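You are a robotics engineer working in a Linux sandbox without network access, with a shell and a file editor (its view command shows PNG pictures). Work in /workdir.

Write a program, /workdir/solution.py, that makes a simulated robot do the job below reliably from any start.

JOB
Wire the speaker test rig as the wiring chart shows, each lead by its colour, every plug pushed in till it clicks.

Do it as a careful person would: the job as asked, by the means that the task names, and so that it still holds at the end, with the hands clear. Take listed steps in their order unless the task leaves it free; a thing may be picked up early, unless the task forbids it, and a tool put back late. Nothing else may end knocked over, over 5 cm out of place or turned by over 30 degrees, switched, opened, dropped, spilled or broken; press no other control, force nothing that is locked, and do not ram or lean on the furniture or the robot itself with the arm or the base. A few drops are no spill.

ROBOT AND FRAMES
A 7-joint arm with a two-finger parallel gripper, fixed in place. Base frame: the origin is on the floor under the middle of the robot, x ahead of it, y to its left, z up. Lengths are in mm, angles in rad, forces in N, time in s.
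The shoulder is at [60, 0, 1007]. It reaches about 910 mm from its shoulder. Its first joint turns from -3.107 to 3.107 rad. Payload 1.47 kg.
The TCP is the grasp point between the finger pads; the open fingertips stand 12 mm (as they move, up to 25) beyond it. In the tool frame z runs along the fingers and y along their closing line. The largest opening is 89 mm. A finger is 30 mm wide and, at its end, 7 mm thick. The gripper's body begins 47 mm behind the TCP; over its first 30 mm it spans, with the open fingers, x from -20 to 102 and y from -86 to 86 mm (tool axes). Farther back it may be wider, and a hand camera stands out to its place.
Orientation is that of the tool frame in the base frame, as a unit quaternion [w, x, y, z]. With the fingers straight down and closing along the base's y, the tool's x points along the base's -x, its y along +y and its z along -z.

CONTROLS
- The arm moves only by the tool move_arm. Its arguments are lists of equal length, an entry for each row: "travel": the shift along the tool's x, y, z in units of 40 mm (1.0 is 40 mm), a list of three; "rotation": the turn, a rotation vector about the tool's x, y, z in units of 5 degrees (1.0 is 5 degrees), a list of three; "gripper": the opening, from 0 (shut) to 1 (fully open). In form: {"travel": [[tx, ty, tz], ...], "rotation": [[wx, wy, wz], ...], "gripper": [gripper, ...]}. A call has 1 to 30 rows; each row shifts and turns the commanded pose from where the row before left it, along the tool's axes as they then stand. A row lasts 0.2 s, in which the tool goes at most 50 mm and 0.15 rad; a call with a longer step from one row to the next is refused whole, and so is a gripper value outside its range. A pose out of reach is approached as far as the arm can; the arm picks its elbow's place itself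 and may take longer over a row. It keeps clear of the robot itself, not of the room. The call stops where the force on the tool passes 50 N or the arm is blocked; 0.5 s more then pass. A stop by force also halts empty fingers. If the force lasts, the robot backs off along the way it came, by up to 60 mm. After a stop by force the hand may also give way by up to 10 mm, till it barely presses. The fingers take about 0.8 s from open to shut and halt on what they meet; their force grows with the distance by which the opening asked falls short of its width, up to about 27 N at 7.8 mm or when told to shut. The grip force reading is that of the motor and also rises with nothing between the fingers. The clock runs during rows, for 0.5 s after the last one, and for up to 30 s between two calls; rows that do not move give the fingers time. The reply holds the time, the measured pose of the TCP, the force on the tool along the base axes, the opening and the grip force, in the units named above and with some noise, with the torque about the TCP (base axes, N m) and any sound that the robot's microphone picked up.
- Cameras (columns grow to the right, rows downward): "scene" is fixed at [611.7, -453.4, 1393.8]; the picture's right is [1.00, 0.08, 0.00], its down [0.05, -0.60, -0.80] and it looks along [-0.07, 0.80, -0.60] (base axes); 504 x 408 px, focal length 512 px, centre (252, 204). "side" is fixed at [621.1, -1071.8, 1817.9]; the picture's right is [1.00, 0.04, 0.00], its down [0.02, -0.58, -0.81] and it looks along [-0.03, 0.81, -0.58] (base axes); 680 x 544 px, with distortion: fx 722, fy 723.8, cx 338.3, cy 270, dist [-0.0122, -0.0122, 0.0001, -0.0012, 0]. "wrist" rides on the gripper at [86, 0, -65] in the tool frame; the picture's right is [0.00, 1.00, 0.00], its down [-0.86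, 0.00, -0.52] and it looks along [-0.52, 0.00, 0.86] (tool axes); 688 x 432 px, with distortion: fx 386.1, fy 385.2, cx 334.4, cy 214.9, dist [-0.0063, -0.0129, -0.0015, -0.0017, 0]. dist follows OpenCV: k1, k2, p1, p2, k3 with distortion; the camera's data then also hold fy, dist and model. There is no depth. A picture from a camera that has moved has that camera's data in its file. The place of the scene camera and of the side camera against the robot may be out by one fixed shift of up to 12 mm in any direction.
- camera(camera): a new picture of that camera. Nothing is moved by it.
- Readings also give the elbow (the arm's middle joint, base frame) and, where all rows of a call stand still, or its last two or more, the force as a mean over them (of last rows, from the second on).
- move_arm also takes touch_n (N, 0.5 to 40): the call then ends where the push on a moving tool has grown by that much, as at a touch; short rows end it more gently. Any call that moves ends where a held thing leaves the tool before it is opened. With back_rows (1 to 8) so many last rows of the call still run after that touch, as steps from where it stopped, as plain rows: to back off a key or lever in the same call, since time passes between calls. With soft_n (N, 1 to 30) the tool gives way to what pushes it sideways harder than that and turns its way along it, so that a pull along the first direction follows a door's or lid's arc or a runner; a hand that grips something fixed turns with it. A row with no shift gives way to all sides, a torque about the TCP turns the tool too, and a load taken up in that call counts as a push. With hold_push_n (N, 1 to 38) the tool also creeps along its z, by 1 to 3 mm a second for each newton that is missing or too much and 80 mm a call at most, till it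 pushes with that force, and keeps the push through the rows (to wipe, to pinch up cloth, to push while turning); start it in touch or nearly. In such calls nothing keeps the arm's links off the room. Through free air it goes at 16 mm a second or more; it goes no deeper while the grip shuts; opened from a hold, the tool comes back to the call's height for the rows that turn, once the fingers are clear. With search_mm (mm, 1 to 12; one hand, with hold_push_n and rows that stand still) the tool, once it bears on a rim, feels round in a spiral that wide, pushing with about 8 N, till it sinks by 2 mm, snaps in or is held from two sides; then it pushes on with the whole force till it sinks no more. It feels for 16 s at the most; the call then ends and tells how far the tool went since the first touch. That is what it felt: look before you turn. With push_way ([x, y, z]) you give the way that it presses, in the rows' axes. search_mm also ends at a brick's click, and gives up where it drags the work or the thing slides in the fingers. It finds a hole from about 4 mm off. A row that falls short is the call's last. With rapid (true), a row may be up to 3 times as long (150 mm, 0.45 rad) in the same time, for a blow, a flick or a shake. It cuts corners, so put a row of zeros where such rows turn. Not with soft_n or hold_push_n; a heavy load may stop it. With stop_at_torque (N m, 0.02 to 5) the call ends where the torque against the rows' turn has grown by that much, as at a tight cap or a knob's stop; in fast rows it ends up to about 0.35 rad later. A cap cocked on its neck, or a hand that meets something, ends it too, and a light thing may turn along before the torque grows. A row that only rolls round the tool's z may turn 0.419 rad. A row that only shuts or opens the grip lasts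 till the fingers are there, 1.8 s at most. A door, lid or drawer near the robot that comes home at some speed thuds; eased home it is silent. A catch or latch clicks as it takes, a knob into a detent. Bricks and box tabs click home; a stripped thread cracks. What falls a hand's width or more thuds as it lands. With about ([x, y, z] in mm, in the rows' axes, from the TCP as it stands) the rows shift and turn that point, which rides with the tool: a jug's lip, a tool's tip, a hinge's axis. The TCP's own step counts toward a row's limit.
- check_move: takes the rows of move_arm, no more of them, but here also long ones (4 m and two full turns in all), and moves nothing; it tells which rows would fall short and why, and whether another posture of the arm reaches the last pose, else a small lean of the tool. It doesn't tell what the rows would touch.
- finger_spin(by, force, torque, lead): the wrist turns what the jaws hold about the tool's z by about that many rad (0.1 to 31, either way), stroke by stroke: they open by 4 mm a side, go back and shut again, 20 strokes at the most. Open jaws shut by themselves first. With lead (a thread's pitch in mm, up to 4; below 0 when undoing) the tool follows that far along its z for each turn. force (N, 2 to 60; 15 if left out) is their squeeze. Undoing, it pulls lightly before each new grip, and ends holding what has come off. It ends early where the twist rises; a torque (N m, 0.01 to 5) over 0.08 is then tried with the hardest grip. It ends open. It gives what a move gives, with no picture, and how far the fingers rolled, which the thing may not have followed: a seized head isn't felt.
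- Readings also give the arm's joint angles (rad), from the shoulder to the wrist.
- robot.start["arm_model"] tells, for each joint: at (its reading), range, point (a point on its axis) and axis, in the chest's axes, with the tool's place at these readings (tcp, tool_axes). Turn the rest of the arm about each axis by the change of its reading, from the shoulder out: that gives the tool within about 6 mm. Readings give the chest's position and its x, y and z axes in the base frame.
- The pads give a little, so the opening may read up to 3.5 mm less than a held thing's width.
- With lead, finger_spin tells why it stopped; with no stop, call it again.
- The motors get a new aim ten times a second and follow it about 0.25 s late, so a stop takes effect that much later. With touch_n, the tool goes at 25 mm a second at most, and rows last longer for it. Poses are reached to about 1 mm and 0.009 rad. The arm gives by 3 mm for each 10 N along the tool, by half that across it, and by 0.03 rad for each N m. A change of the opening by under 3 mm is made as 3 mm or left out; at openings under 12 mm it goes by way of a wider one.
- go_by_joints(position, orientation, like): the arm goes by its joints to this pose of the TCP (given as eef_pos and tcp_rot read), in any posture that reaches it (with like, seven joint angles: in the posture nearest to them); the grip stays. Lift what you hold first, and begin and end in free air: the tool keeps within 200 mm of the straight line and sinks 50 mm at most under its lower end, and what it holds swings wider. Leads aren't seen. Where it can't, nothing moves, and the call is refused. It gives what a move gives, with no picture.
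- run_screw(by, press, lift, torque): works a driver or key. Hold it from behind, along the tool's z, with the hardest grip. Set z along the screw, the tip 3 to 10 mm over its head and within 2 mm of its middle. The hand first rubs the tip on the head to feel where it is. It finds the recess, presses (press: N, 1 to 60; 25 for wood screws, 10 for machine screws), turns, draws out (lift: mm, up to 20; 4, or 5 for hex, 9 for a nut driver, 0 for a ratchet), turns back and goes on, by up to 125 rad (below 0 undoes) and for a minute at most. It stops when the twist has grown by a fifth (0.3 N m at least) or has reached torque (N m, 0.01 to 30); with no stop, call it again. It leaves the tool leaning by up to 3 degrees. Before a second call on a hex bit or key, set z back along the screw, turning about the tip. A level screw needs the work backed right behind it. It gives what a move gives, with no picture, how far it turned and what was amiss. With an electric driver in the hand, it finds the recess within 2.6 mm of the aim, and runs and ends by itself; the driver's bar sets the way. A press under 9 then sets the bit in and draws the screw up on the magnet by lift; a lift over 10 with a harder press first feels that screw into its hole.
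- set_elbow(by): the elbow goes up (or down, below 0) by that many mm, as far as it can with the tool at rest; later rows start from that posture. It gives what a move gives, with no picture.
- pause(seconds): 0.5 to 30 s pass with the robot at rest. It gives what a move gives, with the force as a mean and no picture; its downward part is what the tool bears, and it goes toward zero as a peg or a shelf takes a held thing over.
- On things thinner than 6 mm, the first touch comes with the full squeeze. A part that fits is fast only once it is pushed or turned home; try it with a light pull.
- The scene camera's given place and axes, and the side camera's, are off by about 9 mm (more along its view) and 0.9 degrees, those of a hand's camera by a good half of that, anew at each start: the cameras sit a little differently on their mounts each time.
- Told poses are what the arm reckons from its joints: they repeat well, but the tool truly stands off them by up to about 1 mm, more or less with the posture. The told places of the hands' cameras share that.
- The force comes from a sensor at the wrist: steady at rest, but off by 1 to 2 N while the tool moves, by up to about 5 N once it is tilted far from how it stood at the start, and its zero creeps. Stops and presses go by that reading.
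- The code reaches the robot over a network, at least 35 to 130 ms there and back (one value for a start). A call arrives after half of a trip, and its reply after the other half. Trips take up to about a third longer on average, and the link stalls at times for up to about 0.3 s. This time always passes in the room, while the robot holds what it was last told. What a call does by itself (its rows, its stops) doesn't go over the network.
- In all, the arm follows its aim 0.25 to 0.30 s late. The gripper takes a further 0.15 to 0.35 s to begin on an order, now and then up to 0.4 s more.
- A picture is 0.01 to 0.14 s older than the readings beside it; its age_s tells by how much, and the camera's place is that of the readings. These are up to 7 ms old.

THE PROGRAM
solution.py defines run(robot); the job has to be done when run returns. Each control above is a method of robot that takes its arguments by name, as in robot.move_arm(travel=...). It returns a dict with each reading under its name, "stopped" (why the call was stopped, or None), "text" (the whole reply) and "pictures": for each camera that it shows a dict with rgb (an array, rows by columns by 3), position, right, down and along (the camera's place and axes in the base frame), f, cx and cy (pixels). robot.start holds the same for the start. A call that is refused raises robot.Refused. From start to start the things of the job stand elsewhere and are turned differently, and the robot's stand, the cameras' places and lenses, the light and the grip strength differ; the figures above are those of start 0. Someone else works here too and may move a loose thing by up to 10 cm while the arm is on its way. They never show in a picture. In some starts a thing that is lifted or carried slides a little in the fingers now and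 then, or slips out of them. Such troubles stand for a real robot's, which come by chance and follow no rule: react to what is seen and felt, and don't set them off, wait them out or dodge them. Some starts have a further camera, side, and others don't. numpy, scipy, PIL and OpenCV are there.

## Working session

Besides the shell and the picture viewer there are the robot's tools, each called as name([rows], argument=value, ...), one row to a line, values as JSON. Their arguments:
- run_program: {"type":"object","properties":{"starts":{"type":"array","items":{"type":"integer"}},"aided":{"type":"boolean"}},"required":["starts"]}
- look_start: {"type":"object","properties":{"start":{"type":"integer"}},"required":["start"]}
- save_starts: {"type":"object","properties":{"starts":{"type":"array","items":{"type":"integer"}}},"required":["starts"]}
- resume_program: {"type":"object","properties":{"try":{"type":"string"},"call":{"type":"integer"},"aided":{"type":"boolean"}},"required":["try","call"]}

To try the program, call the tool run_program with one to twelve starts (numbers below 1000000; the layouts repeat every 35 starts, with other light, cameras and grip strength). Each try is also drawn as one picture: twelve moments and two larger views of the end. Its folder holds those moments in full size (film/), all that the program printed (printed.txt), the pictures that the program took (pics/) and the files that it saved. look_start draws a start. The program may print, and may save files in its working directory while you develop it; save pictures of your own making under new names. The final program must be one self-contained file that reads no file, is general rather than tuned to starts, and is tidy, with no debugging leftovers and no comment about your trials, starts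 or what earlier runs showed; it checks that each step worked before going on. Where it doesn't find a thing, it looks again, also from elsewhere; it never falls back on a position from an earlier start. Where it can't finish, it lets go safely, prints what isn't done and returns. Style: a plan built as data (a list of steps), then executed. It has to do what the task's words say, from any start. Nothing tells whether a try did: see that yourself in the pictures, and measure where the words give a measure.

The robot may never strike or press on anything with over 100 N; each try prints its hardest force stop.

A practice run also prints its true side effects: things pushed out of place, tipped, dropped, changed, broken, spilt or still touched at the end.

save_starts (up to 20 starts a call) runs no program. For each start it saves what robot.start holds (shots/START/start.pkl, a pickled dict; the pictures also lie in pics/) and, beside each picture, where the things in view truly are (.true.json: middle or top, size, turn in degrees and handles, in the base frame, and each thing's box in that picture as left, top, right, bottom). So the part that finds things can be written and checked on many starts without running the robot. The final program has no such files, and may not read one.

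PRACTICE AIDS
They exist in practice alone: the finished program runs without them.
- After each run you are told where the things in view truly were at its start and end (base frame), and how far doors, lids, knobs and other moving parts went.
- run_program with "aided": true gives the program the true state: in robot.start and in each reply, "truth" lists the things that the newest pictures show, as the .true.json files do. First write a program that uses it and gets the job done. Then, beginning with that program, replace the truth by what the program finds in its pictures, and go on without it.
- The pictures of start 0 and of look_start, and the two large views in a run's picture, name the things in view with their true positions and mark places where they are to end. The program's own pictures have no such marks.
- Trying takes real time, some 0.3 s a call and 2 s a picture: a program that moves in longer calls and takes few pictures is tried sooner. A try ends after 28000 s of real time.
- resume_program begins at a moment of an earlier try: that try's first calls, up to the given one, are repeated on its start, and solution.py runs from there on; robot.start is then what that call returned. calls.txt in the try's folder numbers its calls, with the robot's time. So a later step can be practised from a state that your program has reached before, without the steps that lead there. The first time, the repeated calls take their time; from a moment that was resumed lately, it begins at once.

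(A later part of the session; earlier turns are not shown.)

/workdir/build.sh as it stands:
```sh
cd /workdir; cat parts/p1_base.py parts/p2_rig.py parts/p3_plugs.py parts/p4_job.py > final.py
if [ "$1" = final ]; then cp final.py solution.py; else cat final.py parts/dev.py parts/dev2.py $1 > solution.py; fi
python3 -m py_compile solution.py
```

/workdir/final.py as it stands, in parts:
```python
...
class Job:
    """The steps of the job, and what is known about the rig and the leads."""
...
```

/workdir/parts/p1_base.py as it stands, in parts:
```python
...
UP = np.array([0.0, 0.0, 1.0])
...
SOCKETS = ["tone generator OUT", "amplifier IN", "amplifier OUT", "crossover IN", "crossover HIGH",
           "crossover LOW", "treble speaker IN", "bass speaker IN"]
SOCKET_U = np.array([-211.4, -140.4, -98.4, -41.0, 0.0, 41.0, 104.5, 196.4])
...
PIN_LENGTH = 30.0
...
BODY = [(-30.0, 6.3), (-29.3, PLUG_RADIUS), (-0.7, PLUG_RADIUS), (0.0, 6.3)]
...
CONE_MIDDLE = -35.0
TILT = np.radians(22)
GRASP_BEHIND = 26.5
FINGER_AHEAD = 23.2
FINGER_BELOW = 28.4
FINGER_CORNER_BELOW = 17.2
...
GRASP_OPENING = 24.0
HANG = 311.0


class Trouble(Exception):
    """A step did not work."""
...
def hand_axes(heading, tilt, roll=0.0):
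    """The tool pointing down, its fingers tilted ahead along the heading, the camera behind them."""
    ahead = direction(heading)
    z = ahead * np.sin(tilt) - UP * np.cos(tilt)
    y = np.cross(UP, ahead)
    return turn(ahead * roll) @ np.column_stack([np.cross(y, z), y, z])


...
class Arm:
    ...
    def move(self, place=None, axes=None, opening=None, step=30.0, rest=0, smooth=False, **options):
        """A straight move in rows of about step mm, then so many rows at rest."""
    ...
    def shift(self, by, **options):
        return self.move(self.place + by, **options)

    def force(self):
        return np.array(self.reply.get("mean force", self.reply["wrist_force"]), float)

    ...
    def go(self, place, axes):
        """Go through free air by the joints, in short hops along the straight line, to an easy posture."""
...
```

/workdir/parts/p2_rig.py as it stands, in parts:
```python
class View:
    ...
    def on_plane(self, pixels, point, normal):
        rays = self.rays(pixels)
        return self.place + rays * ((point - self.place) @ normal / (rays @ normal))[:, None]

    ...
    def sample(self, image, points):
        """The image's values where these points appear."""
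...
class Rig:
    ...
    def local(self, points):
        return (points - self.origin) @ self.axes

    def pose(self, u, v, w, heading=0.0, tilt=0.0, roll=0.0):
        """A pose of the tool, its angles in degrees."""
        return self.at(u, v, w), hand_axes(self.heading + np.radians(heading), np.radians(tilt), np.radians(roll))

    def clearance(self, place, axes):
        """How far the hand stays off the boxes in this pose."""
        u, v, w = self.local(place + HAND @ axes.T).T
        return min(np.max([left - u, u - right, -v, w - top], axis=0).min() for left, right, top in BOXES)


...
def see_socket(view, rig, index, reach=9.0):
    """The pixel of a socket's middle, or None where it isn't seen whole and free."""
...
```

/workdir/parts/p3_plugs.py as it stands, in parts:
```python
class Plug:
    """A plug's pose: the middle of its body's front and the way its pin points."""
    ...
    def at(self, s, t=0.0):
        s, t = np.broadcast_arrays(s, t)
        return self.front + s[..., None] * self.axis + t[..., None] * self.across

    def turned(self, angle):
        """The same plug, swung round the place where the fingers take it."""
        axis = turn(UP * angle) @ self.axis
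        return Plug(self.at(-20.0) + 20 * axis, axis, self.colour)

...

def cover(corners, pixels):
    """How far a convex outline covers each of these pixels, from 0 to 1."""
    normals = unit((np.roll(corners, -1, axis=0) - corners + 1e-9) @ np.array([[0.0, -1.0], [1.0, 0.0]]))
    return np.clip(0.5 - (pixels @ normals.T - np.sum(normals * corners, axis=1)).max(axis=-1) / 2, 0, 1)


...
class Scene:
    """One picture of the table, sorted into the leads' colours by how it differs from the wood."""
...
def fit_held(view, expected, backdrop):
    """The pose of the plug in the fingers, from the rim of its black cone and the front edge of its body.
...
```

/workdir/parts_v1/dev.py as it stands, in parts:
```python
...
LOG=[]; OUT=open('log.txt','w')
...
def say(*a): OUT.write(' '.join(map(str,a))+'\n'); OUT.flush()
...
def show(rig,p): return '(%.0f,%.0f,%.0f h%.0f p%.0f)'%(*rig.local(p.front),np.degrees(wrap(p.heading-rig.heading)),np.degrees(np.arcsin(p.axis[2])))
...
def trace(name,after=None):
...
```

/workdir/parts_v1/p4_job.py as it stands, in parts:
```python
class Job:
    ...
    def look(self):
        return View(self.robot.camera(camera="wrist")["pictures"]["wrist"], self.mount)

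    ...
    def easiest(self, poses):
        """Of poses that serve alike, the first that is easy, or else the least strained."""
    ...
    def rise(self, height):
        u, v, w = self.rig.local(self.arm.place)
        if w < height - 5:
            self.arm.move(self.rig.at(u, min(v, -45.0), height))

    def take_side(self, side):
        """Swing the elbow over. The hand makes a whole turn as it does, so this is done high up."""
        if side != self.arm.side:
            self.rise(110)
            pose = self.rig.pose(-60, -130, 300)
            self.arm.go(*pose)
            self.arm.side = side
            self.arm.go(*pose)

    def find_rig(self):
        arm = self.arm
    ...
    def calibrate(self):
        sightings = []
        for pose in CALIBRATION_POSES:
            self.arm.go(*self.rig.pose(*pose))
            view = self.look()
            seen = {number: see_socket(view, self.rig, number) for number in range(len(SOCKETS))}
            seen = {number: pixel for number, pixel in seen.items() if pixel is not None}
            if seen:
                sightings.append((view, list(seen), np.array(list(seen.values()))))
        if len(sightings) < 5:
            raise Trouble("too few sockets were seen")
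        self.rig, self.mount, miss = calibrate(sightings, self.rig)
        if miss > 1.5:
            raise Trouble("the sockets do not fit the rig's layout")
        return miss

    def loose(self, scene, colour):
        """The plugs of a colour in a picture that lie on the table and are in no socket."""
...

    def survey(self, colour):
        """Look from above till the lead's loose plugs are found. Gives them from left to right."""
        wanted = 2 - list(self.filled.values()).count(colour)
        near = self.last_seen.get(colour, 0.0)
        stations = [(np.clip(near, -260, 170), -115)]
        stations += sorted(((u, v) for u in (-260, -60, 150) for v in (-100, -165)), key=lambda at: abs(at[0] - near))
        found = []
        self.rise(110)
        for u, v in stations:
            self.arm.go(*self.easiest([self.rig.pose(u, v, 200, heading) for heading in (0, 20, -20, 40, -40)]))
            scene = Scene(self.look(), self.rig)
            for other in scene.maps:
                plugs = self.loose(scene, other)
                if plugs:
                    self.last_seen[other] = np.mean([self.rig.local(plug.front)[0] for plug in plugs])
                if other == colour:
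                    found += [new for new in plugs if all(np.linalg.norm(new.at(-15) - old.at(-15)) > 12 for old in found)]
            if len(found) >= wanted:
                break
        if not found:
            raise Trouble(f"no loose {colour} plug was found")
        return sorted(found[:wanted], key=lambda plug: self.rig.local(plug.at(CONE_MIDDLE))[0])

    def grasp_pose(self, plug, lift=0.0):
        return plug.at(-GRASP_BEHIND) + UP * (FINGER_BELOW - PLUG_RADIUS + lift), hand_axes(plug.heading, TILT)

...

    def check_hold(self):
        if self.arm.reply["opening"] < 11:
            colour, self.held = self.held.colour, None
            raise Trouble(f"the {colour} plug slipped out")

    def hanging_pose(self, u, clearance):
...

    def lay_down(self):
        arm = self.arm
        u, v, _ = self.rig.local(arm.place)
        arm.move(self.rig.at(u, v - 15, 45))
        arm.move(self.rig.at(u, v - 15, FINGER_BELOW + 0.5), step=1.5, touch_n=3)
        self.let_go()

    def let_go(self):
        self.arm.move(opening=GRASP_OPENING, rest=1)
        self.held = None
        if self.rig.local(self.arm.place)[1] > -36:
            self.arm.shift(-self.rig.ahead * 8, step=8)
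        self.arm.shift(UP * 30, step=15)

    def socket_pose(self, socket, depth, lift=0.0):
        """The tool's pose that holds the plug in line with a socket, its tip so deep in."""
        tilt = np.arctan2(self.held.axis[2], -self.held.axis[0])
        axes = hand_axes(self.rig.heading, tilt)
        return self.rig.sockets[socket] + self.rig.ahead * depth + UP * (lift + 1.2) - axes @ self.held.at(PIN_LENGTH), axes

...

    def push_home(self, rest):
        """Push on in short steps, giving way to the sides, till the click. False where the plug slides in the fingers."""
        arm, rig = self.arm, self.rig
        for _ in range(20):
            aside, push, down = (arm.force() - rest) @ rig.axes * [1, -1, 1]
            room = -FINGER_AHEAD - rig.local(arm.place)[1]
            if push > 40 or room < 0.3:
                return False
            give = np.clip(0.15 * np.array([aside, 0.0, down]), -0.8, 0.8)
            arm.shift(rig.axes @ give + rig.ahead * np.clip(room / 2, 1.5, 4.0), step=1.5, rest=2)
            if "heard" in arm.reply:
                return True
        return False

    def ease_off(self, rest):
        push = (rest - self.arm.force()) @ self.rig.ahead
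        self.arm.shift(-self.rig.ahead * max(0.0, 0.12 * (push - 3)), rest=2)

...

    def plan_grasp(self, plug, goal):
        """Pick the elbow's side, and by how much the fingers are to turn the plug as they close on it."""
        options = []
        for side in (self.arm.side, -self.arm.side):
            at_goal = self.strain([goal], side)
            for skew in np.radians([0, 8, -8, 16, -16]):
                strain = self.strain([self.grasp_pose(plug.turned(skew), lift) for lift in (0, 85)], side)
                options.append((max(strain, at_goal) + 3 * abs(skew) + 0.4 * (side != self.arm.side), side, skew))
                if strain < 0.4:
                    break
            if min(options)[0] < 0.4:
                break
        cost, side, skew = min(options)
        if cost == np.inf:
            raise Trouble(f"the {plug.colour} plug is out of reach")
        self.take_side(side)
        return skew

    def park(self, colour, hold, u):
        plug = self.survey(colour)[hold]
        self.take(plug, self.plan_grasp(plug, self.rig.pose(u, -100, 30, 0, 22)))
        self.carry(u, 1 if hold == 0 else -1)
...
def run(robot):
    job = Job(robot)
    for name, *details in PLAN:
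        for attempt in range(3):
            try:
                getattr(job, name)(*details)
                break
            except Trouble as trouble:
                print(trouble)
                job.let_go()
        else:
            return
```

```bash
cd /workdir && python3 - <<'E'
j=open('parts/p4_job.py').read()
def rep(name,new):
    global j
    a=j.index('    def %s('%name); 
    b=min([k for k in (j.find('\n    def ',a+5),j.find('\n\nCALIBRATION_POSES',a)) if k>0])
    j=j[:a]+new.strip('\n')+'\n'+j[b:]
rep('take_side','''
    def take_side(self, side):
        """Swing the elbow over. The hand makes a whole turn as it does, so this is done high up."""
        if side != self.arm.side:
            self.rise(110)
            poses = [self.rig.pose(-60, -110, 310, heading) for heading in (0, 25, -25, 50, -50)]
            self.arm.go(*self.easiest(poses))
            self.arm.side = side
            self.arm.go(*self.easiest(poses))
''')
rep('survey','''
    def survey(self, colour):
        """Look from above till the lead's loose plugs are found. Gives them from left to right."""
        wanted = 2 - list(self.filled.values()).count(colour)
        near = self.last_seen.get(colour, 0.0)
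        stations = [(np.clip(near, -260, 170), -115)]
        stations += sorted(((u, v) for u in (-260, -60, 150) for v in (-100, -165)), key=lambda at: abs(at[0] - near))
        found = []
        self.rise(110)
        for u, v in stations:
            self.arm.go(*self.easiest([self.rig.pose(u, v, 200, heading) for heading in (0, 20, -20, 40, -40)]))
            scene = Scene(self.look(), self.rig)
            for other in scene.maps:
                plugs = self.loose(scene, other)
                clear = [self.rig.local(plug.front)[0] for plug in plugs if plug.likeness > CLEAR]
                if clear:
                    self.last_seen[other] = np.mean(clear)
                if other == colour:
                    found = distinct(found + plugs)[:wanted]
            if len(found) == wanted and found[-1].likeness > CLEAR:
                break
        if not found:
            raise Trouble(f"no loose {colour} plug was found")
        return sorted(found, key=lambda plug: self.rig.local(plug.at(CONE_MIDDLE))[0])
''')
rep('check_hold','''
    def check_hold(self):
        if self.arm.reply["opening"] < 11:
            raise Trouble(f"the {self.held.colour} plug slipped out")
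''')
rep('lay_down','''
    def lay_down(self):
        arm = self.arm
        u, v, w = self.rig.local(arm.place)
        arm.move(self.rig.at(u, min(v - 15, -90), 45), step=12)
        arm.shift(UP * (FINGER_BELOW + 0.5 - 45), step=1.5, touch_n=3)
        self.let_go()
''')
rep('socket_pose','''
    def in_hand(self):
        return Plug(self.arm.place + self.arm.axes @ self.held.front, self.arm.axes @ self.held.axis, self.held.colour)

    def socket_pose(self, mouth, depth, lift=0.0):
        """The tool's pose that holds the plug in line with a socket, its tip so deep in."""
        axes = hand_axes(self.rig.heading, np.arctan2(self.held.axis[2], -self.held.axis[0]))
        return mouth + self.rig.ahead * depth + UP * lift - axes @ self.held.at(PIN_LENGTH), axes
''')
rep('line_up','''
    def see_held(self, socket):
        """Measure the plug in the fingers and the socket's mouth in one picture."""
        arm, rig, view = self.arm, self.rig, self.look()
        angles = np.linspace(0, 2 * np.pi, 24)[:, None]
        face = view.sample(view.rgb, rig.sockets[socket] + 6.5 * (np.cos(angles) * UP + np.sin(angles) * rig.right))
        plug = fit_held(view, self.in_hand(), np.median(face, axis=0))
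        if plug.likeness < 0.1:
            raise Trouble(f"the {plug.colour} plug does not show between the fingers")
        if abs(np.arctan2(*(plug.axis @ arm.axes * [-1, 1, 1])[[2, 0]]) - TILT) > np.radians(13):
            raise Trouble(f"the {plug.colour} plug is askew in the fingers")
        self.held = Plug((plug.front - arm.place) @ arm.axes, plug.axis @ arm.axes, plug.colour)
        pixel = see_socket(view, rig, socket, 4.0)
        return rig.sockets[socket] if pixel is None else view.on_plane(pixel, rig.origin, rig.ahead)[0]

    def line_up(self, socket):
        """Hold the plug just short of the socket. Gives the place of the socket's mouth."""
        arm, mouth = self.arm, self.rig.sockets[socket]
        self.rise(100)
        arm.go(*self.socket_pose(mouth, -24, 45))
        for _ in range(3):
            place, axes = self.socket_pose(mouth, -24, -3)
            if np.linalg.norm(place - arm.place) < 3.5:
                break
            arm.move(place, axes, rest=2)
            self.check_hold()
            mouth = self.see_held(socket)
        return mouth
''')
rep('enter','''
    def depth(self):
        return self.rig.local(self.in_hand().at(PIN_LENGTH))[1]

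    def enter(self, mouth):
        """Bring the pin into the socket, trying round the expected place where it meets the front."""
        arm, rig = self.arm, self.rig
        for up, right in ENTRY_TRIES:
            place, axes = self.socket_pose(mouth + up * UP + right * rig.right, -6)
            arm.move(place, axes, step=8, rest=2)
            if np.linalg.norm(place - arm.place) > 0.5:
                arm.move(place, axes, rest=2)
            self.check_hold()
            rest = arm.force()
            arm.shift(rig.ahead * 18, step=1.0, rest=2, touch_n=7)
            if self.depth() > 8:
                return rest
            arm.shift(-rig.ahead * 5, step=5)
        raise Trouble("the pin did not enter the socket")
''')
rep('push_home','''
    def push_home(self, rest, last, limit):
        """Push on in short steps, giving way to the sides, till the click, the last v or the limit of force."""
        arm, rig = self.arm, self.rig
        for _ in range(25):
            aside, push, down = (arm.force() - rest) @ rig.axes * [1, -1, 1]
            room = last - rig.local(arm.place)[1]
            if push > limit or room < 0.3:
                return False
            give = np.clip(0.15 * np.array([aside, 0.0, down]), -0.8, 0.8)
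            step = np.clip(min(room / 2, (limit - push) / 5), 1.5, 4.0)
            arm.shift(rig.axes @ give + rig.ahead * step, step=1.5, rest=2)
            if arm.reply.get("heard") == "snap":
                return True
        return False
''')
rep('insert','''
    def push_from_behind(self, mouth):
        """For a tight socket: fork the fingers round the cone and push on the back of the plug's body."""
        arm, rig = self.arm, self.rig
        arm.move(opening=GRASP_OPENING - 4, rest=1)
        self.held = None
        seated = mouth + rig.ahead * (BODY[0][0] - FINGER_AHEAD) + UP * (FINGER_CORNER_BELOW - 1.5)
        for back in (12, 22, 32):
            arm.move(seated - rig.ahead * back, hand_axes(rig.heading, TILT), opening=GRASP_OPENING - 4, step=6)
            arm.move(opening=FORK_OPENING, rest=2)
            if arm.reply["opening"] < FORK_OPENING + 2:
                break
            arm.move(opening=GRASP_OPENING - 4, rest=1)
        rest = arm.force()
        clicked = self.push_home(rest, rig.local(seated)[1] + 4, 40)
        self.ease_off(rest)
        return clicked

    def insert(self, socket):
        colour = self.held.colour
        mouth = self.line_up(socket)
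        rest = self.enter(mouth)
        clicked = self.push_home(rest, -FINGER_AHEAD, 30)
        self.ease_off(rest)
        clicked = clicked or self.push_from_behind(mouth)
        self.let_go()
        if not clicked:
            raise Trouble(f"the {colour} plug did not click in {SOCKETS[socket]}")
        self.filled[socket] = colour
        self.last_seen[colour] = SOCKET_U[socket]

    def recover(self):
        """After a step went wrong: put down what the fingers still hold, and open them."""
        if self.held and self.arm.reply["opening"] > 2:
            self.lay_down()
        else:
            self.let_go()
''')
rep('plan_grasp','''
    def plan_grasp(self, plug, goal):
        """Pick the elbow's side, and by how much the fingers are to turn the plug as they close on it."""
        skews = [skew for skew in np.radians([0, 8, -8, 16, -16, 24, -24])
                 if min(self.rig.clearance(*self.grasp_pose(plug.turned(skew), lift)) for lift in (0, 40, 85)) > 3]
        options = [(np.inf, 0, 0)]
        for side in (self.arm.side, -self.arm.side):
            at_goal = self.strain([goal], side)
            for skew in skews:
                strain = self.strain([self.grasp_pose(plug.turned(skew), lift) for lift in (0, 85)], side)
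                options.append((max(strain, at_goal) + 3 * abs(skew) + 0.4 * (side != self.arm.side), side, skew))
                if strain < 0.4:
                    break
            if min(options)[0] < 0.6:
                break
        cost, side, skew = min(options)
        if cost == np.inf:
            raise Trouble(f"the {plug.colour} plug is out of reach")
        self.take_side(side)
        return skew
''')
j=j.replace("                job.let_go()\n","                job.recover()\n")
open('parts/p4_job.py','w').write(j)
b=open('parts/p1_base.py').read()
b=b.replace("HANG = 311.0\n","""FORK_OPENING = 9.0
HANG = 311.0
CLEAR = 0.86
ENTRY_TRIES = [(radius * np.cos(angle), radius * np.sin(angle)) for radius, count in ((0.0, 1), (2.8, 6))
               for angle in np.arange(count) * 2 * np.pi / count]
""")
open('parts/p1_base.py','w').write(b)
p=open('parts/p3_plugs.py').read()
p=p.replace('''def cover(corners''','''def distinct(plugs):
    """One sighting for each plug, the clearest first."""
    kept = []
    for plug in sorted(plugs, key=lambda plug: -plug.likeness):
        if all(np.linalg.norm(plug.at(-15) - other.at(-15)) > 12 for other in kept):
            kept.append(plug)
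    return kept


def cover(corners''')
open('parts/p3_plugs.py','w').write(p)
E
cat > parts/dev2.py <<'E'
def after_held(s,r,k):
    p=s.in_hand(); t=min(s.truth,key=lambda q:np.linalg.norm(q.front-p.front),default=None)
    n=Plug(np.array([-(GRASP_BEHIND*np.cos(TILT)-21.8*np.sin(TILT)),0,GRASP_BEHIND*np.sin(TILT)+21.8*np.cos(TILT)]),np.array([-np.cos(TILT),0,np.sin(TILT)]))
    say('  held tip-nom',s.arm.axes@(s.held.at(30)-n.at(30))@s.rig.axes,'p%.0f'%np.degrees(np.arcsin(s.held.axis[2])-TILT),*(['tip-true',(p.at(30)-t.at(30))@s.rig.axes,'dp%.1f'%np.degrees(p.axis[2]-t.axis[2])] if t else []),'sock',(r-s.rig.sockets[k])@s.rig.axes)
trace('see_held',after_held)
for n in ('park','plug_in','push_from_behind','recover'): trace(n)
trace('calibrate',lambda s,r:say('calibrated',r.round(2),s.rig.origin,np.degrees(s.rig.heading).round(1),s.mount*[100,100,100,1,1,1]))
trace('survey',lambda s,r,c:say('  found',*[show(s.rig,p)+'%.2f'%p.likeness for p in r],'| true',*[show(s.rig,p) for p in s.truth if p.colour==c and p.front[2]<765]))
trace('take',lambda s,r,p,skew:say('  took at',s.rig.local(s.arm.place),s.arm.reply['opening'],s.arm.reply['gripper_force'],'side',s.arm.side,'skew',round(np.degrees(skew))))
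def after_push(s,r,rest,*a):
    M=[]
    for l in LOG[::-1]:
        if l['who']!='push_home': M.append(l); break
        M.append(l)
    M=M[::-1]
    say('  pushed',r,s.rig.local(s.arm.place),'gave',(M[-1]['at']-M[0]['at'])[[0,2]],[int(round(-(l['force']-rest@s.rig.axes)[1])) for l in M[-10:]])
trace('push_home',after_push)
E
sh build.sh; sed -n 1,60p runs/015_start0/printed.txt | cut -c1-200
```

```text
(no output)
```

run_program(starts=[10,4,5,8], aided=true)

```text
start 10: the program ran to its end; ended at 693 s after 434 calls; force stops 0; side effects: none; picture: runs/016_start10/film.png
truly, at the start (base frame, mm): white lead middle [415.0, 95.0, 743.0]; white plug middle [480.0, 164.0, 747.0], turned -60.0 degrees; white plug middle [507.0, 117.0, 747.0], turned -60.0 degrees; yellow lead middle [260.0, 206.0, 743.0]; yellow plug middle [275.0, 301.0, 747.0], turned -24.0 degrees; yellow plug middle [322.0, 277.0, 747.0], turned -26.0 degrees; blue lead middle [556.0, 2.0, 743.0]; blue plug middle [562.0, 97.0, 747.0], turned -20.0 degrees; blue plug middle [612.0, 78.0, 747.0], turned -20.0 degrees; red lead middle [326.0, 154.0, 743.0]; red plug middle [391.0, 224.0, 747.0], turned -57.0 degrees; red plug middle [401.0, 196.0, 747.0], turned -42.0 degrees
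truly, at the end (base frame, mm): white lead middle [298.0, 313.0, 757.0]; white plug middle [335.0, 401.0, 774.0], turned -45.0 degrees; white plug middle [385.0, 351.0, 774.0], turned -45.0 degrees; yellow lead middle [372.0, 236.0, 764.0]; yellow plug middle [415.0, 321.0, 774.0], turned -45.0 degrees; yellow plug middle [456.0, 280.0, 774.0], turned -45.0 degrees; blue lead middle [463.0, 153.0, 756.0]; blue plug middle [485.0, 252.0, 774.0], turned -45.0 degrees; blue plug middle [559.0, 178.0, 774.0], turned -45.0 degrees; red lead middle [510.0, 110.0, 759.0]; red plug middle [513.0, 222.0, 774.0], turned -45.0 degrees; red plug middle [623.0, 112.0, 774.0], turned -45.0 degrees; duster middle [300.0, 596.0, 759.0], its own corners [[394.0, 634.0, 741.0], [334.0, 534.0, 741.0], [225.0, 609.0, 748.0], [305.0, 672.0, 751.0]], 18% lying open; wiring chart middle [678.0, 522.0, 873.0], turned -26.0 degrees

start 4: the program ran to its end; ended at 506 s after 323 calls; force stops 0; side effects: none; picture: runs/016_start4/film.png
truly, at the start (base frame, mm): white lead middle [475.0, 199.0, 743.0]; white plug middle [554.0, 251.0, 747.0], turned -73.0 degrees; white plug middle [570.0, 200.0, 747.0], turned -73.0 degrees; yellow lead middle [374.0, 314.0, 745.0]; yellow plug middle [404.0, 407.0, 747.0], turned -33.0 degrees; yellow plug middle [448.0, 370.0, 747.0], turned -35.0 degrees; blue lead middle [573.0, 89.0, 743.0]; blue plug middle [627.0, 167.0, 747.0], turned -51.0 degrees; blue plug middle [661.0, 125.0, 747.0], turned -51.0 degrees; red lead middle [446.0, 296.0, 743.0]; red plug middle [508.0, 369.0, 747.0], turned -56.0 degrees; red plug middle [537.0, 324.0, 747.0], turned -56.0 degrees
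truly, at the end (base frame, mm): white lead middle [405.0, 419.0, 757.0]; white plug middle [440.0, 506.0, 774.0], turned -45.0 degrees; white plug middle [491.0, 456.0, 774.0], turned -45.0 degrees; yellow lead middle [477.0, 343.0, 764.0]; yellow plug middle [521.0, 427.0, 774.0], turned -45.0 degrees; yellow plug middle [561.0, 386.0, 774.0], turned -45.0 degrees; blue lead middle [568.0, 259.0, 757.0]; blue plug middle [591.0, 358.0, 774.0], turned -45.0 degrees; blue plug middle [665.0, 284.0, 774.0], turned -45.0 degrees; red lead middle [616.0, 217.0, 760.0]; red plug middle [620.0, 329.0, 774.0], turned -45.0 degrees; red plug middle [729.0, 218.0, 774.0], turned -45.0 degrees; duster middle [406.0, 702.0, 759.0], its own corners [[500.0, 740.0, 741.0], [440.0, 640.0, 741.0], [331.0, 715.0, 748.0], [411.0, 778.0, 751.0]], 18% lying open; wiring chart middle [765.0, 621.0, 873.0], turned -58.0 degrees

start 5: the program ran to its end; ended at 542 s after 362 calls; force stops 0; side effects: none; picture: runs/016_start5/film.png
truly, at the start (base frame, mm): white lead middle [566.0, 138.0, 743.0]; white plug middle [640.0, 198.0, 747.0], turned -68.0 degrees; white plug middle [661.0, 148.0, 747.0], turned -68.0 degrees; yellow lead middle [398.0, 316.0, 743.0]; yellow plug middle [470.0, 382.0, 747.0], turned -61.0 degrees; yellow plug middle [486.0, 336.0, 747.0], turned -60.0 degrees; blue lead middle [635.0, 17.0, 743.0]; blue plug middle [701.0, 84.0, 747.0], turned -61.0 degrees; blue plug middle [727.0, 37.0, 747.0], turned -61.0 degrees; red lead middle [494.0, 261.0, 743.0]; red plug middle [555.0, 333.0, 747.0], turned -57.0 degrees; red plug middle [585.0, 288.0, 747.0], turned -56.0 degrees
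truly, at the end (base frame, mm): white lead middle [476.0, 349.0, 757.0]; white plug middle [512.0, 437.0, 774.0], turned -45.0 degrees; white plug middle [562.0, 386.0, 774.0], turned -45.0 degrees; yellow lead middle [549.0, 272.0, 764.0]; yellow plug middle [592.0, 357.0, 774.0], turned -45.0 degrees; yellow plug middle [633.0, 316.0, 774.0], turned -45.0 degrees; blue lead middle [638.0, 188.0, 757.0]; blue plug middle [662.0, 287.0, 774.0], turned -45.0 degrees; blue plug middle [736.0, 213.0, 774.0], turned -45.0 degrees; red lead middle [686.0, 146.0, 760.0]; red plug middle [690.0, 257.0, 774.0], turned -45.0 degrees; red plug middle [800.0, 148.0, 774.0], turned -45.0 degrees; duster middle [477.0, 631.0, 759.0], its own corners [[571.0, 670.0, 741.0], [511.0, 570.0, 741.0], [402.0, 644.0, 748.0], [482.0, 707.0, 751.0]], 18% lying open; wiring chart middle [853.0, 570.0, 873.0], turned -54.0 degrees

start 8: the program ran to its end; ended at 571 s after 385 calls; force stops 0; side effects: none; picture: runs/016_start8/film.png
truly, at the start (base frame, mm): white lead middle [458.0, 146.0, 743.0]; white plug middle [523.0, 215.0, 747.0], turned -60.0 degrees; white plug middle [550.0, 168.0, 747.0], turned -60.0 degrees; yellow lead middle [285.0, 206.0, 743.0]; yellow plug middle [322.0, 293.0, 747.0], turned -39.0 degrees; yellow plug middle [363.0, 260.0, 747.0], turned -39.0 degrees; blue lead middle [529.0, 85.0, 743.0]; blue plug middle [608.0, 138.0, 747.0], turned -73.0 degrees; blue plug middle [624.0, 86.0, 747.0], turned -73.0 degrees; red lead middle [402.0, 238.0, 743.0]; red plug middle [452.0, 322.0, 747.0], turned -54.0 degrees; red plug middle [484.0, 278.0, 747.0], turned -54.0 degrees; duster middle [336.0, 631.0, 759.0], its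 own corners [[429.0, 670.0, 741.0], [370.0, 570.0, 741.0], [260.0, 644.0, 748.0], [341.0, 707.0, 751.0]], 18% lying open
truly, at the end (base frame, mm): white lead middle [335.0, 349.0, 757.0]; white plug middle [370.0, 436.0, 774.0], turned -45.0 degrees; white plug middle [421.0, 386.0, 774.0], turned -45.0 degrees; yellow lead middle [407.0, 272.0, 764.0]; yellow plug middle [451.0, 357.0, 774.0], turned -45.0 degrees; yellow plug middle [491.0, 316.0, 774.0], turned -45.0 degrees; blue lead middle [497.0, 188.0, 757.0]; blue plug middle [520.0, 287.0, 774.0], turned -45.0 degrees; blue plug middle [594.0, 213.0, 774.0], turned -45.0 degrees; red lead middle [547.0, 144.0, 759.0]; red plug middle [549.0, 258.0, 774.0], turned -45.0 degrees; red plug middle [658.0, 147.0, 774.0], turned -46.0 degrees; duster middle [336.0, 631.0, 759.0], its own corners [[429.0, 670.0, 741.0], [370.0, 570.0, 741.0], [260.0, 644.0, 748.0], [341.0, 707.0, 751.0]], 18% lying open; wiring chart middle [688.0, 578.0, 873.0], turned -56.0 degrees
```

```bash
cd /workdir; cat runs/016_start10/log.txt | cut -c1-170; for s in 4 5 8; do echo == $s; grep -E '!|TROUBLE|False|behind|recover|end;' runs/016_start$s/log.txt | cut -c1-170; done; grep -h pushed runs/016_start[458]/log.txt | cut -c1-120
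```

```text
calibrated 0.25 [486.4 255.  739.4] 45.0 [-0.4  0.5  0.   0.1  1.6 -5.7]
park white -1 -240 call 41 t 51.4
  found (60,-65,7 h-15 p0)1.00 (112,-79,7 h-15 p0)1.00 | true (61,-64,8 h-15 p-0) (113,-78,8 h-15 p-0)
  took at [ 104.3 -104.1   29.6] 13.5 27.9 side -1 skew 0
plug_in blue -1 6 140 call 79 t 124.1
  found (163,-54,7 h24 p0)1.00 (211,-31,7 h24 p0)0.86 | true (163,-54,8 h25 p-0) (212,-32,8 h25 p-0)
  took at [221.7 -58.7  28.5] 13.5 27.8 side 1 skew 0
  held tip-nom [-1.4  0.3 -0.9] p1 tip-true [-1.3 -3.3 -2.3] dp-0.8 sock [-0.   0.  -0.1]
  pushed True [106.1 -27.   55.4] gave [0.1 0.4] [3, 6, 7, 12, 17, 13, 14, 11]
plug_in blue 0 4 call 127 t 207.2
  found (17,-62,7 h32 p0)0.95 | true (18,-60,8 h32 p-0)
  took at [ 31.4 -85.7  28.9] 13.5 27.6 side 1 skew 0
  held tip-nom [-0.6 -0.4 -1.4] p1 tip-true [-1.  -2.3 -1.5] dp-0.9 sock [-0.   0.   0.1]
  pushed True [  0.7 -26.   55.1] gave [0.4 0.4] [3, 7, 6, 12, 15, 12, 12, 12]
plug_in red 0 5 70 call 162 t 262.1
  found (-45,-85,7 h-12 p0)0.99 (-20,-99,7 h3 p0)0.99 | true (-45,-84,8 h-12 p-0) (-19,-97,8 h3 p-0)
  took at [ -50.  -110.1   31.3] 13.5 27.8 side -1 skew 8
  held tip-nom [-1.1  0.5 -0.2] p-3 tip-true [-1.7  0.1 -0.6] dp0.4 sock [-0.  -0.   1.5]
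  held tip-nom [-1.2  0.4 -0.5] p-3 tip-true [-1.5  0.1 -0.8] dp0.1 sock [-0.  -0.   1.4]
  pushed True [ 42.  -25.   58.2] gave [ 0.1 -1.3] [1, 5, 4, 8, 14, 21, 14, 14, 14]
plug_in red 0 7 call 214 t 351.5
  found (170,-103,7 h-59 p0)1.00 | true (171,-103,8 h-59 p-0)
  took at [ 147.1 -118.9   28.8] 14.0 27.4 side 1 skew 0
  held tip-nom [-0.3 -0.4 -1.3] p1 tip-true [-1.8 -3.2 -2.3] dp-1.2 sock [ 0.1  0.  -0.3]
  pushed True [197.6 -27.8  55.2] gave [0.4 0.5] [4, 8, 7, 12, 16, 20, 13, 12]
plug_in yellow -1 3 call 255 t 415.0
  found (-184,-114,7 h21 p0)1.00 (-134,-97,7 h19 p0)1.00 | true (-184,-112,8 h21 p-0) (-134,-96,8 h19 p-0)
  took at [-125.9 -121.5   29.7] 14.0 28.0 side -1 skew 0
  held tip-nom [-1.3  1.3 -2.3] p0 tip-true [-1.2  0.8 -1.7] dp-0.1 sock [-0.2 -0.   0.9]
  pushed True [-40.2 -24.4  55.9] gave [ 0.  -1.4] [6, 8, 13, 20, 22, 24, 19, 16, 18, 18]
plug_in yellow 0 2 call 302 t 486.6
  found (-184,-110,7 h66 p0)0.98 | true (-183,-110,8 h66 p-0)
  took at [-158.8 -122.    28.8] 14.0 28.2 side 1 skew 0
  held tip-nom [-0.2 -0.1 -2. ] p1 tip-true [-1.4 -0.9 -2.2] dp-0.4 sock [-0.   0.   0.2]
  pushed True [-97.2 -25.1  55.1] gave [ 0.4 -0.1] [2, 6, 8, 9, 14, 19, 21, 15, 15, 13]
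plug_in white -1 1 call 347 t 556.3
  found (-326,-94,7 h34 p0)0.97 (-247,-67,7 h17 p0)0.99 | true (-326,-93,8 h34 p-0) (-246,-67,7 h17 p-4)
  took at [-240.   -90.8   29.7] 14.0 28.0 side -1 skew 0
  held tip-nom [-0.8  0.  -4.5] p4 tip-true [-1.4  1.  -3.1] dp-0.6 sock [ 0.  -0.  -0.2]
  pushed True [-139.3  -24.6   53.9] gave [ 0.1 -0.9] [3, 5, 7, 12, 17, 20, 14, 17, 16, 17]
plug_in white 0 0 call 395 t 631.7
  found (-301,-106,7 h68 p0)1.00 | true (-299,-106,8 h68 p-0)
  took at [-277.9 -117.5   30.2] 14.0 27.8 side -1 skew -16
  held tip-nom [-0.4  2.  -2.4] p-1 tip-true [-1.5  1.5 -2.4] dp0.8 sock [ 0.3 -0.  -0.1]
  pushed True [-210.2  -24.    55.9] gave [ 0.7 -0.7] [6, 11, 17, 20, 22, 24, 24, 15, 15, 15]
end; filled {6: 'blue', 4: 'blue', 5: 'red', 7: 'red', 3: 'yellow', 2: 'yellow', 1: 'white', 0: 'white'} calls 435
== 4
end; filled {6: 'blue', 4: 'blue', 5: 'red', 7: 'red', 3: 'yellow', 2: 'yellow', 1: 'white', 0: 'white'} calls 324
== 5
   ! enter call 297 [-139.1  -57.7   54.2] stopped in row 13: the force on the tool changed by as much   
   ! enter call 300 [-138.7  -57.4   57.6] stopped in row 14: the force on the tool changed by as much   
   ! enter call 304 [-136.9  -57.7   55.7] stopped in row 15: the force on the tool changed by as much   
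   ! enter call 307 [-136.5  -57.7   53.5] stopped in row 14: the force on the tool changed by as much   
end; filled {6: 'blue', 4: 'blue', 5: 'red', 7: 'red', 3: 'yellow', 2: 'yellow', 1: 'white', 0: 'white'} calls 363
== 8
   ! hop refused [395.9 303.2 840.3] [-0.9  0.7  1.5  2.5 -1.3  0.6 -2.3]
end; filled {6: 'blue', 4: 'blue', 5: 'red', 7: 'red', 3: 'yellow', 2: 'yellow', 1: 'white', 0: 'white'} calls 386
  pushed True [104.3 -26.8  55.8] gave [ 0.2 -0.4] [3, 3, 6, 13, 18, 11, 13, 14]
  pushed True [ -0.7 -26.2  56. ] gave [-0.2  0.2] [5, 3, 8, 14, 19, 14, 11, 13]
  pushed True [ 40.5 -25.4  55.6] gave [-0.1 -0.7] [3, 4, 6, 11, 17, 21, 16, 15, 14]
  pushed True [195.4 -27.   56. ] gave [0.1 0.6] [3, 9, 6, 11, 17, 20, 23, 12, 12]
  pushed True [-41.7 -27.3  55.7] gave [ 0.  -0.7] [2, 3, 4, 9, 16, 14, 15, 13]
  pushed True [-99.3 -26.5  56. ] gave [-0.1  0.3] [5, 4, 8, 15, 20, 23, 12, 14, 15]
  pushed True [-141.6  -26.3   52.5] gave [-0.2 -0.6] [1, 4, 5, 7, 13, 20, 19, 18, 18, 16]
  pushed True [-212.4  -26.3   55.7] gave [-0.5 -0.9] [2, 5, 6, 10, 16, 17, 18, 18, 17]
  pushed True [104.6 -28.2  56.5] gave [ 0.6 -0.4] [1, 3, 4, 7, 9, 9, 9]
  pushed True [ -0.1 -25.3  55.6] gave [ 0.5 -0.4] [8, 15, 18, 20, 22, 24, 18, 17, 17, 17]
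  pushed True [ 40.9 -25.3  56. ] gave [-0.1 -0.4] [6, 6, 11, 19, 22, 22, 23, 17, 17, 18]
  pushed True [196.1 -27.5  55.2] gave [-0.1 -0.1] [4, 5, 6, 12, 18, 20, 22, 16, 17, 16]
  pushed True [-40.9 -25.3  55.5] gave [-0.1 -0.5] [7, 16, 19, 21, 24, 24, 19, 18, 18, 18]
  pushed True [-98.6 -25.1  55.5] gave [-0.2 -0.6] [2, 5, 5, 11, 18, 20, 19, 17, 16, 15]
  pushed True [-140.4  -27.    52.7] gave [-0.6  1.6] [1, 8, 8, 10, 16, 18, 14, 12, 13]
  pushed True [-211.6  -24.8   55.8] gave [-0.8 -1.6] [6, 13, 19, 23, 23, 25, 18, 18, 18, 18]
  pushed True [104.9 -27.1  55.5] gave [ 0.  -0.5] [1, 3, 3, 8, 9, 9, 9]
  pushed True [  0.6 -27.3  54.8] gave [ 0.4 -0.3] [6, 4, 9, 15, 18, 14, 14, 13]
  pushed True [ 41.4 -25.8  54.6] gave [-0.1 -0.9] [2, 4, 6, 10, 15, 20, 19, 15, 16, 16]
  pushed True [196.4 -26.7  55.2] gave [-0.2  0.9] [6, 12, 16, 20, 21, 22, 23, 24, 16, 16]
  pushed True [-40.1 -23.7  55. ] gave [ 0.7 -0.2] [16, 19, 21, 23, 23, 26, 26, 18, 16, 16]
  pushed True [-97.8 -22.8  54.8] gave [ 0.4 -0.7] [16, 20, 20, 23, 23, 25, 17, 17, 18, 18]
  pushed True [-139.4  -25.8   51.8] gave [-0.1 -0.1] [1, 0, 3, 4, 8, 13, 11, 13, 12]
  pushed True [-210.8  -25.3   54.8] gave [ 0.1 -1.1] [1, 5, 5, 10, 17, 20, 22, 14, 15, 16]
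```

View /workdir/runs/016_start10/film.png

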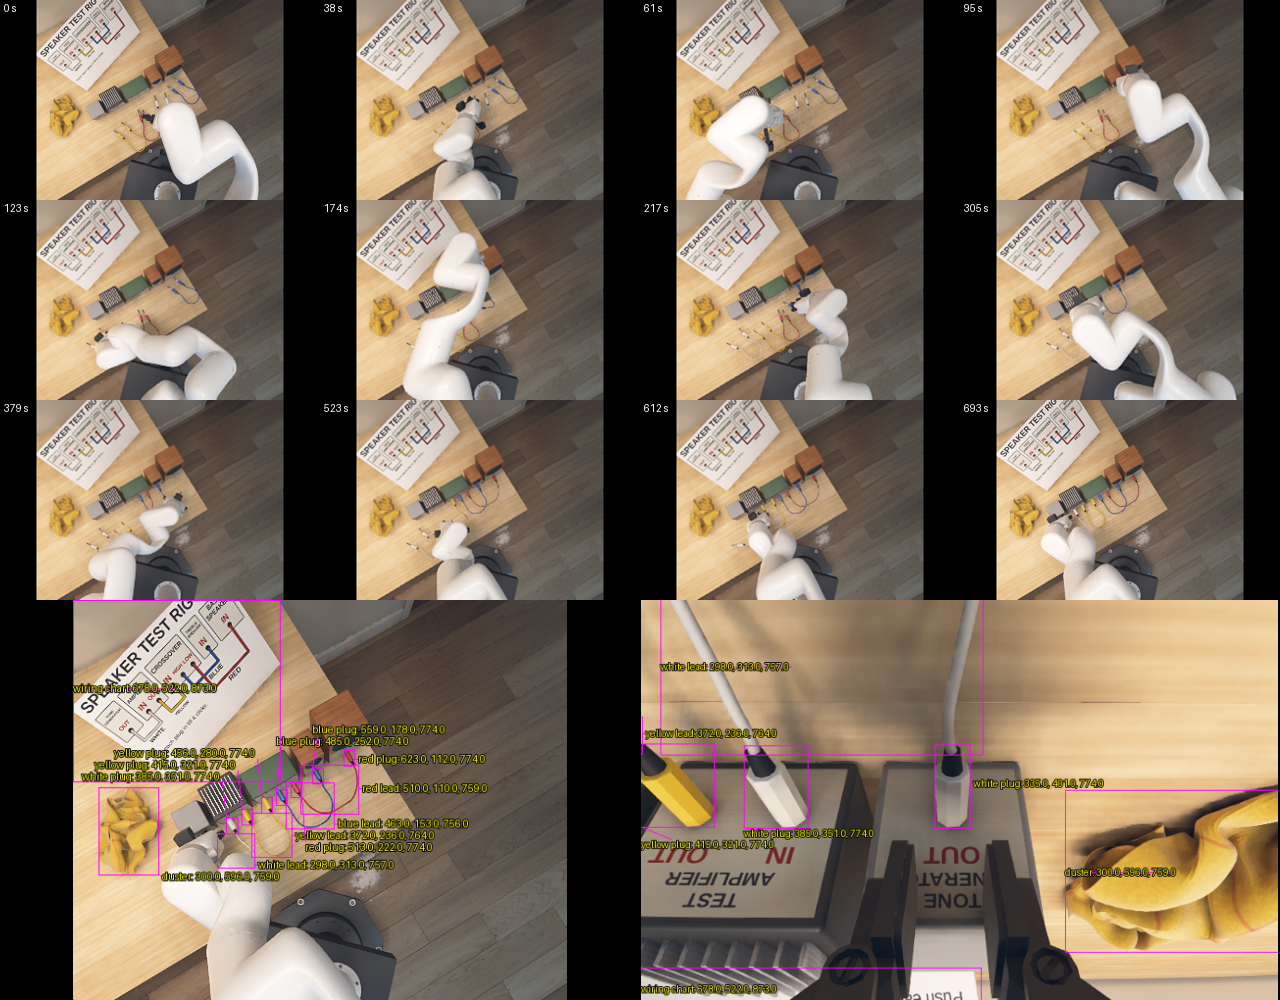

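```bash
cd /workdir && grep -A9 'plug_in white -1' runs/016_start5/log.txt | cut -c1-150; grep -h 'held' runs/016_start[458]/log.txt | cut -c1-120; python3 t11.py 016_start5 | tail -2; cat > x_force.py <<'E'
_ph=Job.push_home
def ph(self,rest,last,limit): return _ph(self,rest,last,limit if limit>35 else 7)
Job.push_home=ph
E
sh build.sh x_force.py
```

```text
plug_in white -1 1 call 275 t 414.0
  found (-339,-90,7 h31 p0)1.00 (-239,-62,7 h8 p0)0.93 | true (-338,-91,7 h31 p-0) (-239,-64,8 h8 p-7)
  took at [-235.3  -87.7   30.2] 14.1 27.8 side 1 skew 0
  held tip-nom [ -3.1  -1.2 -10.7] p11 tip-true [-3.3  2.  -5.5] dp-3.6 sock [-0.4  0.   0. ]
  held tip-nom [-7.8 -0.8 -1.9] p2 tip-true [-8.4  0.9  3.9] dp5.3 sock [0. 0. 0.]
  held tip-nom [ -1.3  -1.7 -12. ] p12 tip-true [-1.4  1.3 -6.8] dp-5.0 sock [0. 0. 0.]
   ! enter call 297 [-139.1  -57.7   54.2] stopped in row 13: the force on the tool changed by as much   
   ! enter call 300 [-138.7  -57.4   57.6] stopped in row 14: the force on the tool changed by as much   
   ! enter call 304 [-136.9  -57.7   55.7] stopped in row 15: the force on the tool changed by as much   
   ! enter call 307 [-136.5  -57.7   53.5] stopped in row 14: the force on the tool changed by as much   
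  held tip-nom [ 0.6  1.1 -1.8] p1 tip-true [ 0.2 -0.9 -1.6] dp-1.0 sock [-0.   0.  -0.1]
  held tip-nom [ 0.7  0.1 -2.1] p0 tip-true [ 0.6 -0.9 -2.1] dp-0.5 sock [-0.1  0.  -0.2]
  held tip-nom [ 0.7  0.3 -2.3] p1 tip-true [ 0.9  0.5 -2.6] dp-1.1 sock [ 0.1 -0.   0. ]
  held tip-nom [ 1.4  0.4 -1.8] p1 tip-true [ 0.8 -0.3 -1.6] dp-0.7 sock [ 0.1  0.  -0.2]
  held tip-nom [ 0.5  2.  -2. ] p0 tip-true [ 0.9  0.9 -1.8] dp-0.4 sock [0.1 0.  0. ]
  held tip-nom [ 1.2  0.4 -2.3] p1 tip-true [ 0.7 -1.  -1.5] dp-1.1 sock [ 0.1 -0.   0. ]
  held tip-nom [ 1.2 -0.7 -6.9] p8 tip-true [ 1.4  2.4 -2.7] dp-0.2 sock [-0.1  0.  -0.1]
  held tip-nom [ 0.3  1.4 -2.2] p0 tip-true [ 1.1  1.3 -1.8] dp-0.2 sock [-0.1  0.   0.1]
  held tip-nom [ 0.   3.5 -2. ] p-0 tip-true [-0.4  1.  -2.2] dp-0.4 sock [-0. -0. -0.]
  held tip-nom [ 0.2  3.7 -2.2] p-0 tip-true [-0.3  1.4 -2.4] dp-0.7 sock [-0.1 -0.   0. ]
  held tip-nom [ 0.4  0.7 -1.9] p0 tip-true [-0.3  0.  -1.5] dp-0.3 sock [-0.   0.  -0.2]
  held tip-nom [0.2 0.2 0.9] p-3 tip-true [ 0.1  0.2 -1.1] dp-0.3 sock [-0.   0.  -0.1]
  held tip-nom [ 0.3 -0.  -1.2] p1 tip-true [-0.8 -0.8 -1.9] dp-0.8 sock [-0.1 -0.   0.2]
  held tip-nom [-0.9  0.5 -2.2] p1 tip-true [-0.5 -0.4 -1.8] dp-0.9 sock [-0.2 -0.  -0. ]
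  held tip-nom [-0.8  1.4 -2.4] p1 tip-true [ 0.4  1.5 -2.2] dp-0.6 sock [-0.4  0.   0.2]
  held tip-nom [ -3.1  -1.2 -10.7] p11 tip-true [-3.3  2.  -5.5] dp-3.6 sock [-0.4  0.   0. ]
  held tip-nom [-7.8 -0.8 -1.9] p2 tip-true [-8.4  0.9  3.9] dp5.3 sock [0. 0. 0.]
  held tip-nom [ -1.3  -1.7 -12. ] p12 tip-true [-1.4  1.3 -6.8] dp-5.0 sock [0. 0. 0.]
  held tip-nom [-1.   4.  -2.9] p-0 tip-true [ 0.2  3.5 -2. ] dp0.2 sock [-0.3 -0.  -0.1]
  held tip-nom [-1.   5.3 -2.9] p-0 tip-true [-0.1  5.1 -2.6] dp0.2 sock [-0.3 -0.   0.1]
  held tip-nom [-0.3  3.  -1.8] p-0 tip-true [-0.8  1.  -1.2] dp0.3 sock [-0.2  0.  -0.2]
  held tip-nom [-0.3  2.1 -1.5] p-0 tip-true [-0.8  0.  -1.4] dp-0.0 sock [-0.1 -0.  -0.3]
  held tip-nom [ 0.3  0.3 -1.3] p0 tip-true [-1.3 -2.  -0.7] dp-0.4 sock [-0.  -0.  -0.2]
  held tip-nom [-0.5  1.3 -1.2] p0 tip-true [-0.7 -0.9 -0.9] dp-0.5 sock [-0.2  0.  -0.3]
  held tip-nom [ 0.3  0.1 -1.2] p1 tip-true [-1.1 -1.6 -1.6] dp-0.8 sock [ 0.  -0.  -0.3]
  held tip-nom [ 0.2  0.1 -2.1] p1 tip-true [-1.1 -1.5 -1.2] dp-0.8 sock [ 0.2 -0.   0.1]
  held tip-nom [ 0.5  1.6 -2. ] p0 tip-true [ 0.4  0.8 -1.5] dp-0.4 sock [0.1 0.  0. ]
  held tip-nom [-0.2  0.2 -6.3] p8 tip-true [-0.9  3.4 -1.4] dp1.0 sock [0.2 0.  0.1]
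  held tip-nom [-0.8  2.7 -6. ] p8 tip-true [-0.8  4.6 -1.9] dp0.2 sock [0. 0. 0.]
  held tip-nom [-1.1  1.6 -1.8] p-0 tip-true [-1.3  1.  -2.1] dp0.5 sock [-0.4  0.  -0.3]
yel 2 fit-nom [-0.8  1.4 -2.3] sc 0.34 tip fit-true [ 0.4  1.5 -2.2] dpitch -0.6 sock [-0.4  0.   0.2] 0.11s
whi 1 fit-nom [ -3.1  -1.2 -10.8] sc 0.25 tip fit-true [-3.3  2.  -5.5] dpitch -3.6 sock [-0.4  0.   0. ] 0.11s
```

run_program(starts=[16,22], aided=true)

```text
start 16: the program ran to its end; ended at 640 s after 439 calls; force stops 0; side effects: none; picture: runs/017_start16/film.png
truly, at the start (base frame, mm): white lead middle [603.0, 70.0, 743.0]; white plug middle [663.0, 143.0, 747.0], turned -56.0 degrees; white plug middle [693.0, 98.0, 747.0], turned -56.0 degrees; yellow lead middle [408.0, 182.0, 743.0]; yellow plug middle [473.0, 251.0, 747.0], turned -60.0 degrees; yellow plug middle [500.0, 204.0, 747.0], turned -60.0 degrees; blue lead middle [702.0, -31.0, 743.0]; blue plug middle [730.0, 59.0, 747.0], turned -33.0 degrees; blue plug middle [775.0, 30.0, 747.0], turned -33.0 degrees; red lead middle [524.0, 158.0, 743.0]; red plug middle [590.0, 227.0, 747.0], turned -61.0 degrees; red plug middle [617.0, 179.0, 747.0], turned -61.0 degrees
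truly, at the end (base frame, mm): white lead middle [476.0, 278.0, 757.0]; white plug middle [512.0, 366.0, 774.0], turned -45.0 degrees; white plug middle [562.0, 315.0, 774.0], turned -45.0 degrees; yellow lead middle [549.0, 201.0, 764.0]; yellow plug middle [592.0, 285.0, 774.0], turned -45.0 degrees; yellow plug middle [632.0, 245.0, 774.0], turned -45.0 degrees; blue lead middle [638.0, 118.0, 757.0]; blue plug middle [662.0, 216.0, 774.0], turned -45.0 degrees; blue plug middle [736.0, 143.0, 774.0], turned -45.0 degrees; red lead middle [687.0, 75.0, 760.0]; red plug middle [691.0, 187.0, 774.0], turned -45.0 degrees; red plug middle [801.0, 77.0, 774.0], turned -45.0 degrees; duster middle [477.0, 561.0, 759.0], its own corners [[571.0, 599.0, 741.0], [511.0, 499.0, 741.0], [402.0, 573.0, 748.0], [482.0, 636.0, 751.0]], 18% lying open; wiring chart middle [833.0, 415.0, 873.0], turned -58.0 degrees
the red plug is no longer there

start 22: the program ran to its end; ended at 563 s after 371 calls; force stops 0; side effects: none; picture: runs/017_start22/film.png
truly, at the start (base frame, mm): white lead middle [526.0, 149.0, 743.0]; white plug middle [549.0, 242.0, 747.0], turned -30.0 degrees; white plug middle [594.0, 214.0, 747.0], turned -29.0 degrees; yellow lead middle [344.0, 379.0, 743.0]; yellow plug middle [415.0, 443.0, 747.0], turned -65.0 degrees; yellow plug middle [438.0, 394.0, 747.0], turned -65.0 degrees; blue lead middle [570.0, 102.0, 745.0]; blue plug middle [638.0, 168.0, 747.0], turned -60.0 degrees; blue plug middle [662.0, 121.0, 747.0], turned -62.0 degrees; red lead middle [418.0, 292.0, 743.0]; red plug middle [491.0, 352.0, 747.0], turned -67.0 degrees; red plug middle [512.0, 302.0, 747.0], turned -67.0 degrees
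truly, at the end (base frame, mm): white lead middle [308.0, 413.0, 745.0]; white plug middle [283.0, 516.0, 747.0], turned -2.0 degrees; white plug middle [374.0, 483.0, 748.0], turned -23.0 degrees; yellow lead middle [476.0, 337.0, 764.0]; yellow plug middle [515.0, 420.0, 774.0], turned -45.0 degrees; yellow plug middle [561.0, 386.0, 774.0], turned -45.0 degrees; blue lead middle [568.0, 259.0, 757.0]; blue plug middle [591.0, 358.0, 774.0], turned -45.0 degrees; blue plug middle [665.0, 284.0, 774.0], turned -45.0 degrees; red lead middle [617.0, 217.0, 760.0]; red plug middle [620.0, 329.0, 774.0], turned -45.0 degrees; red plug middle [730.0, 219.0, 774.0], turned -45.0 degrees; wiring chart middle [767.0, 609.0, 873.0], turned -58.0 degrees; duster middle [406.0, 702.0, 759.0], its own corners [[500.0, 740.0, 741.0], [440.0, 640.0, 741.0], [331.0, 715.0, 748.0], [411.0, 778.0, 751.0]], 18% lying open
the yellow plug did not click in amplifier OUT
the yellow plug is out of reach
the yellow plug is out of reach
```

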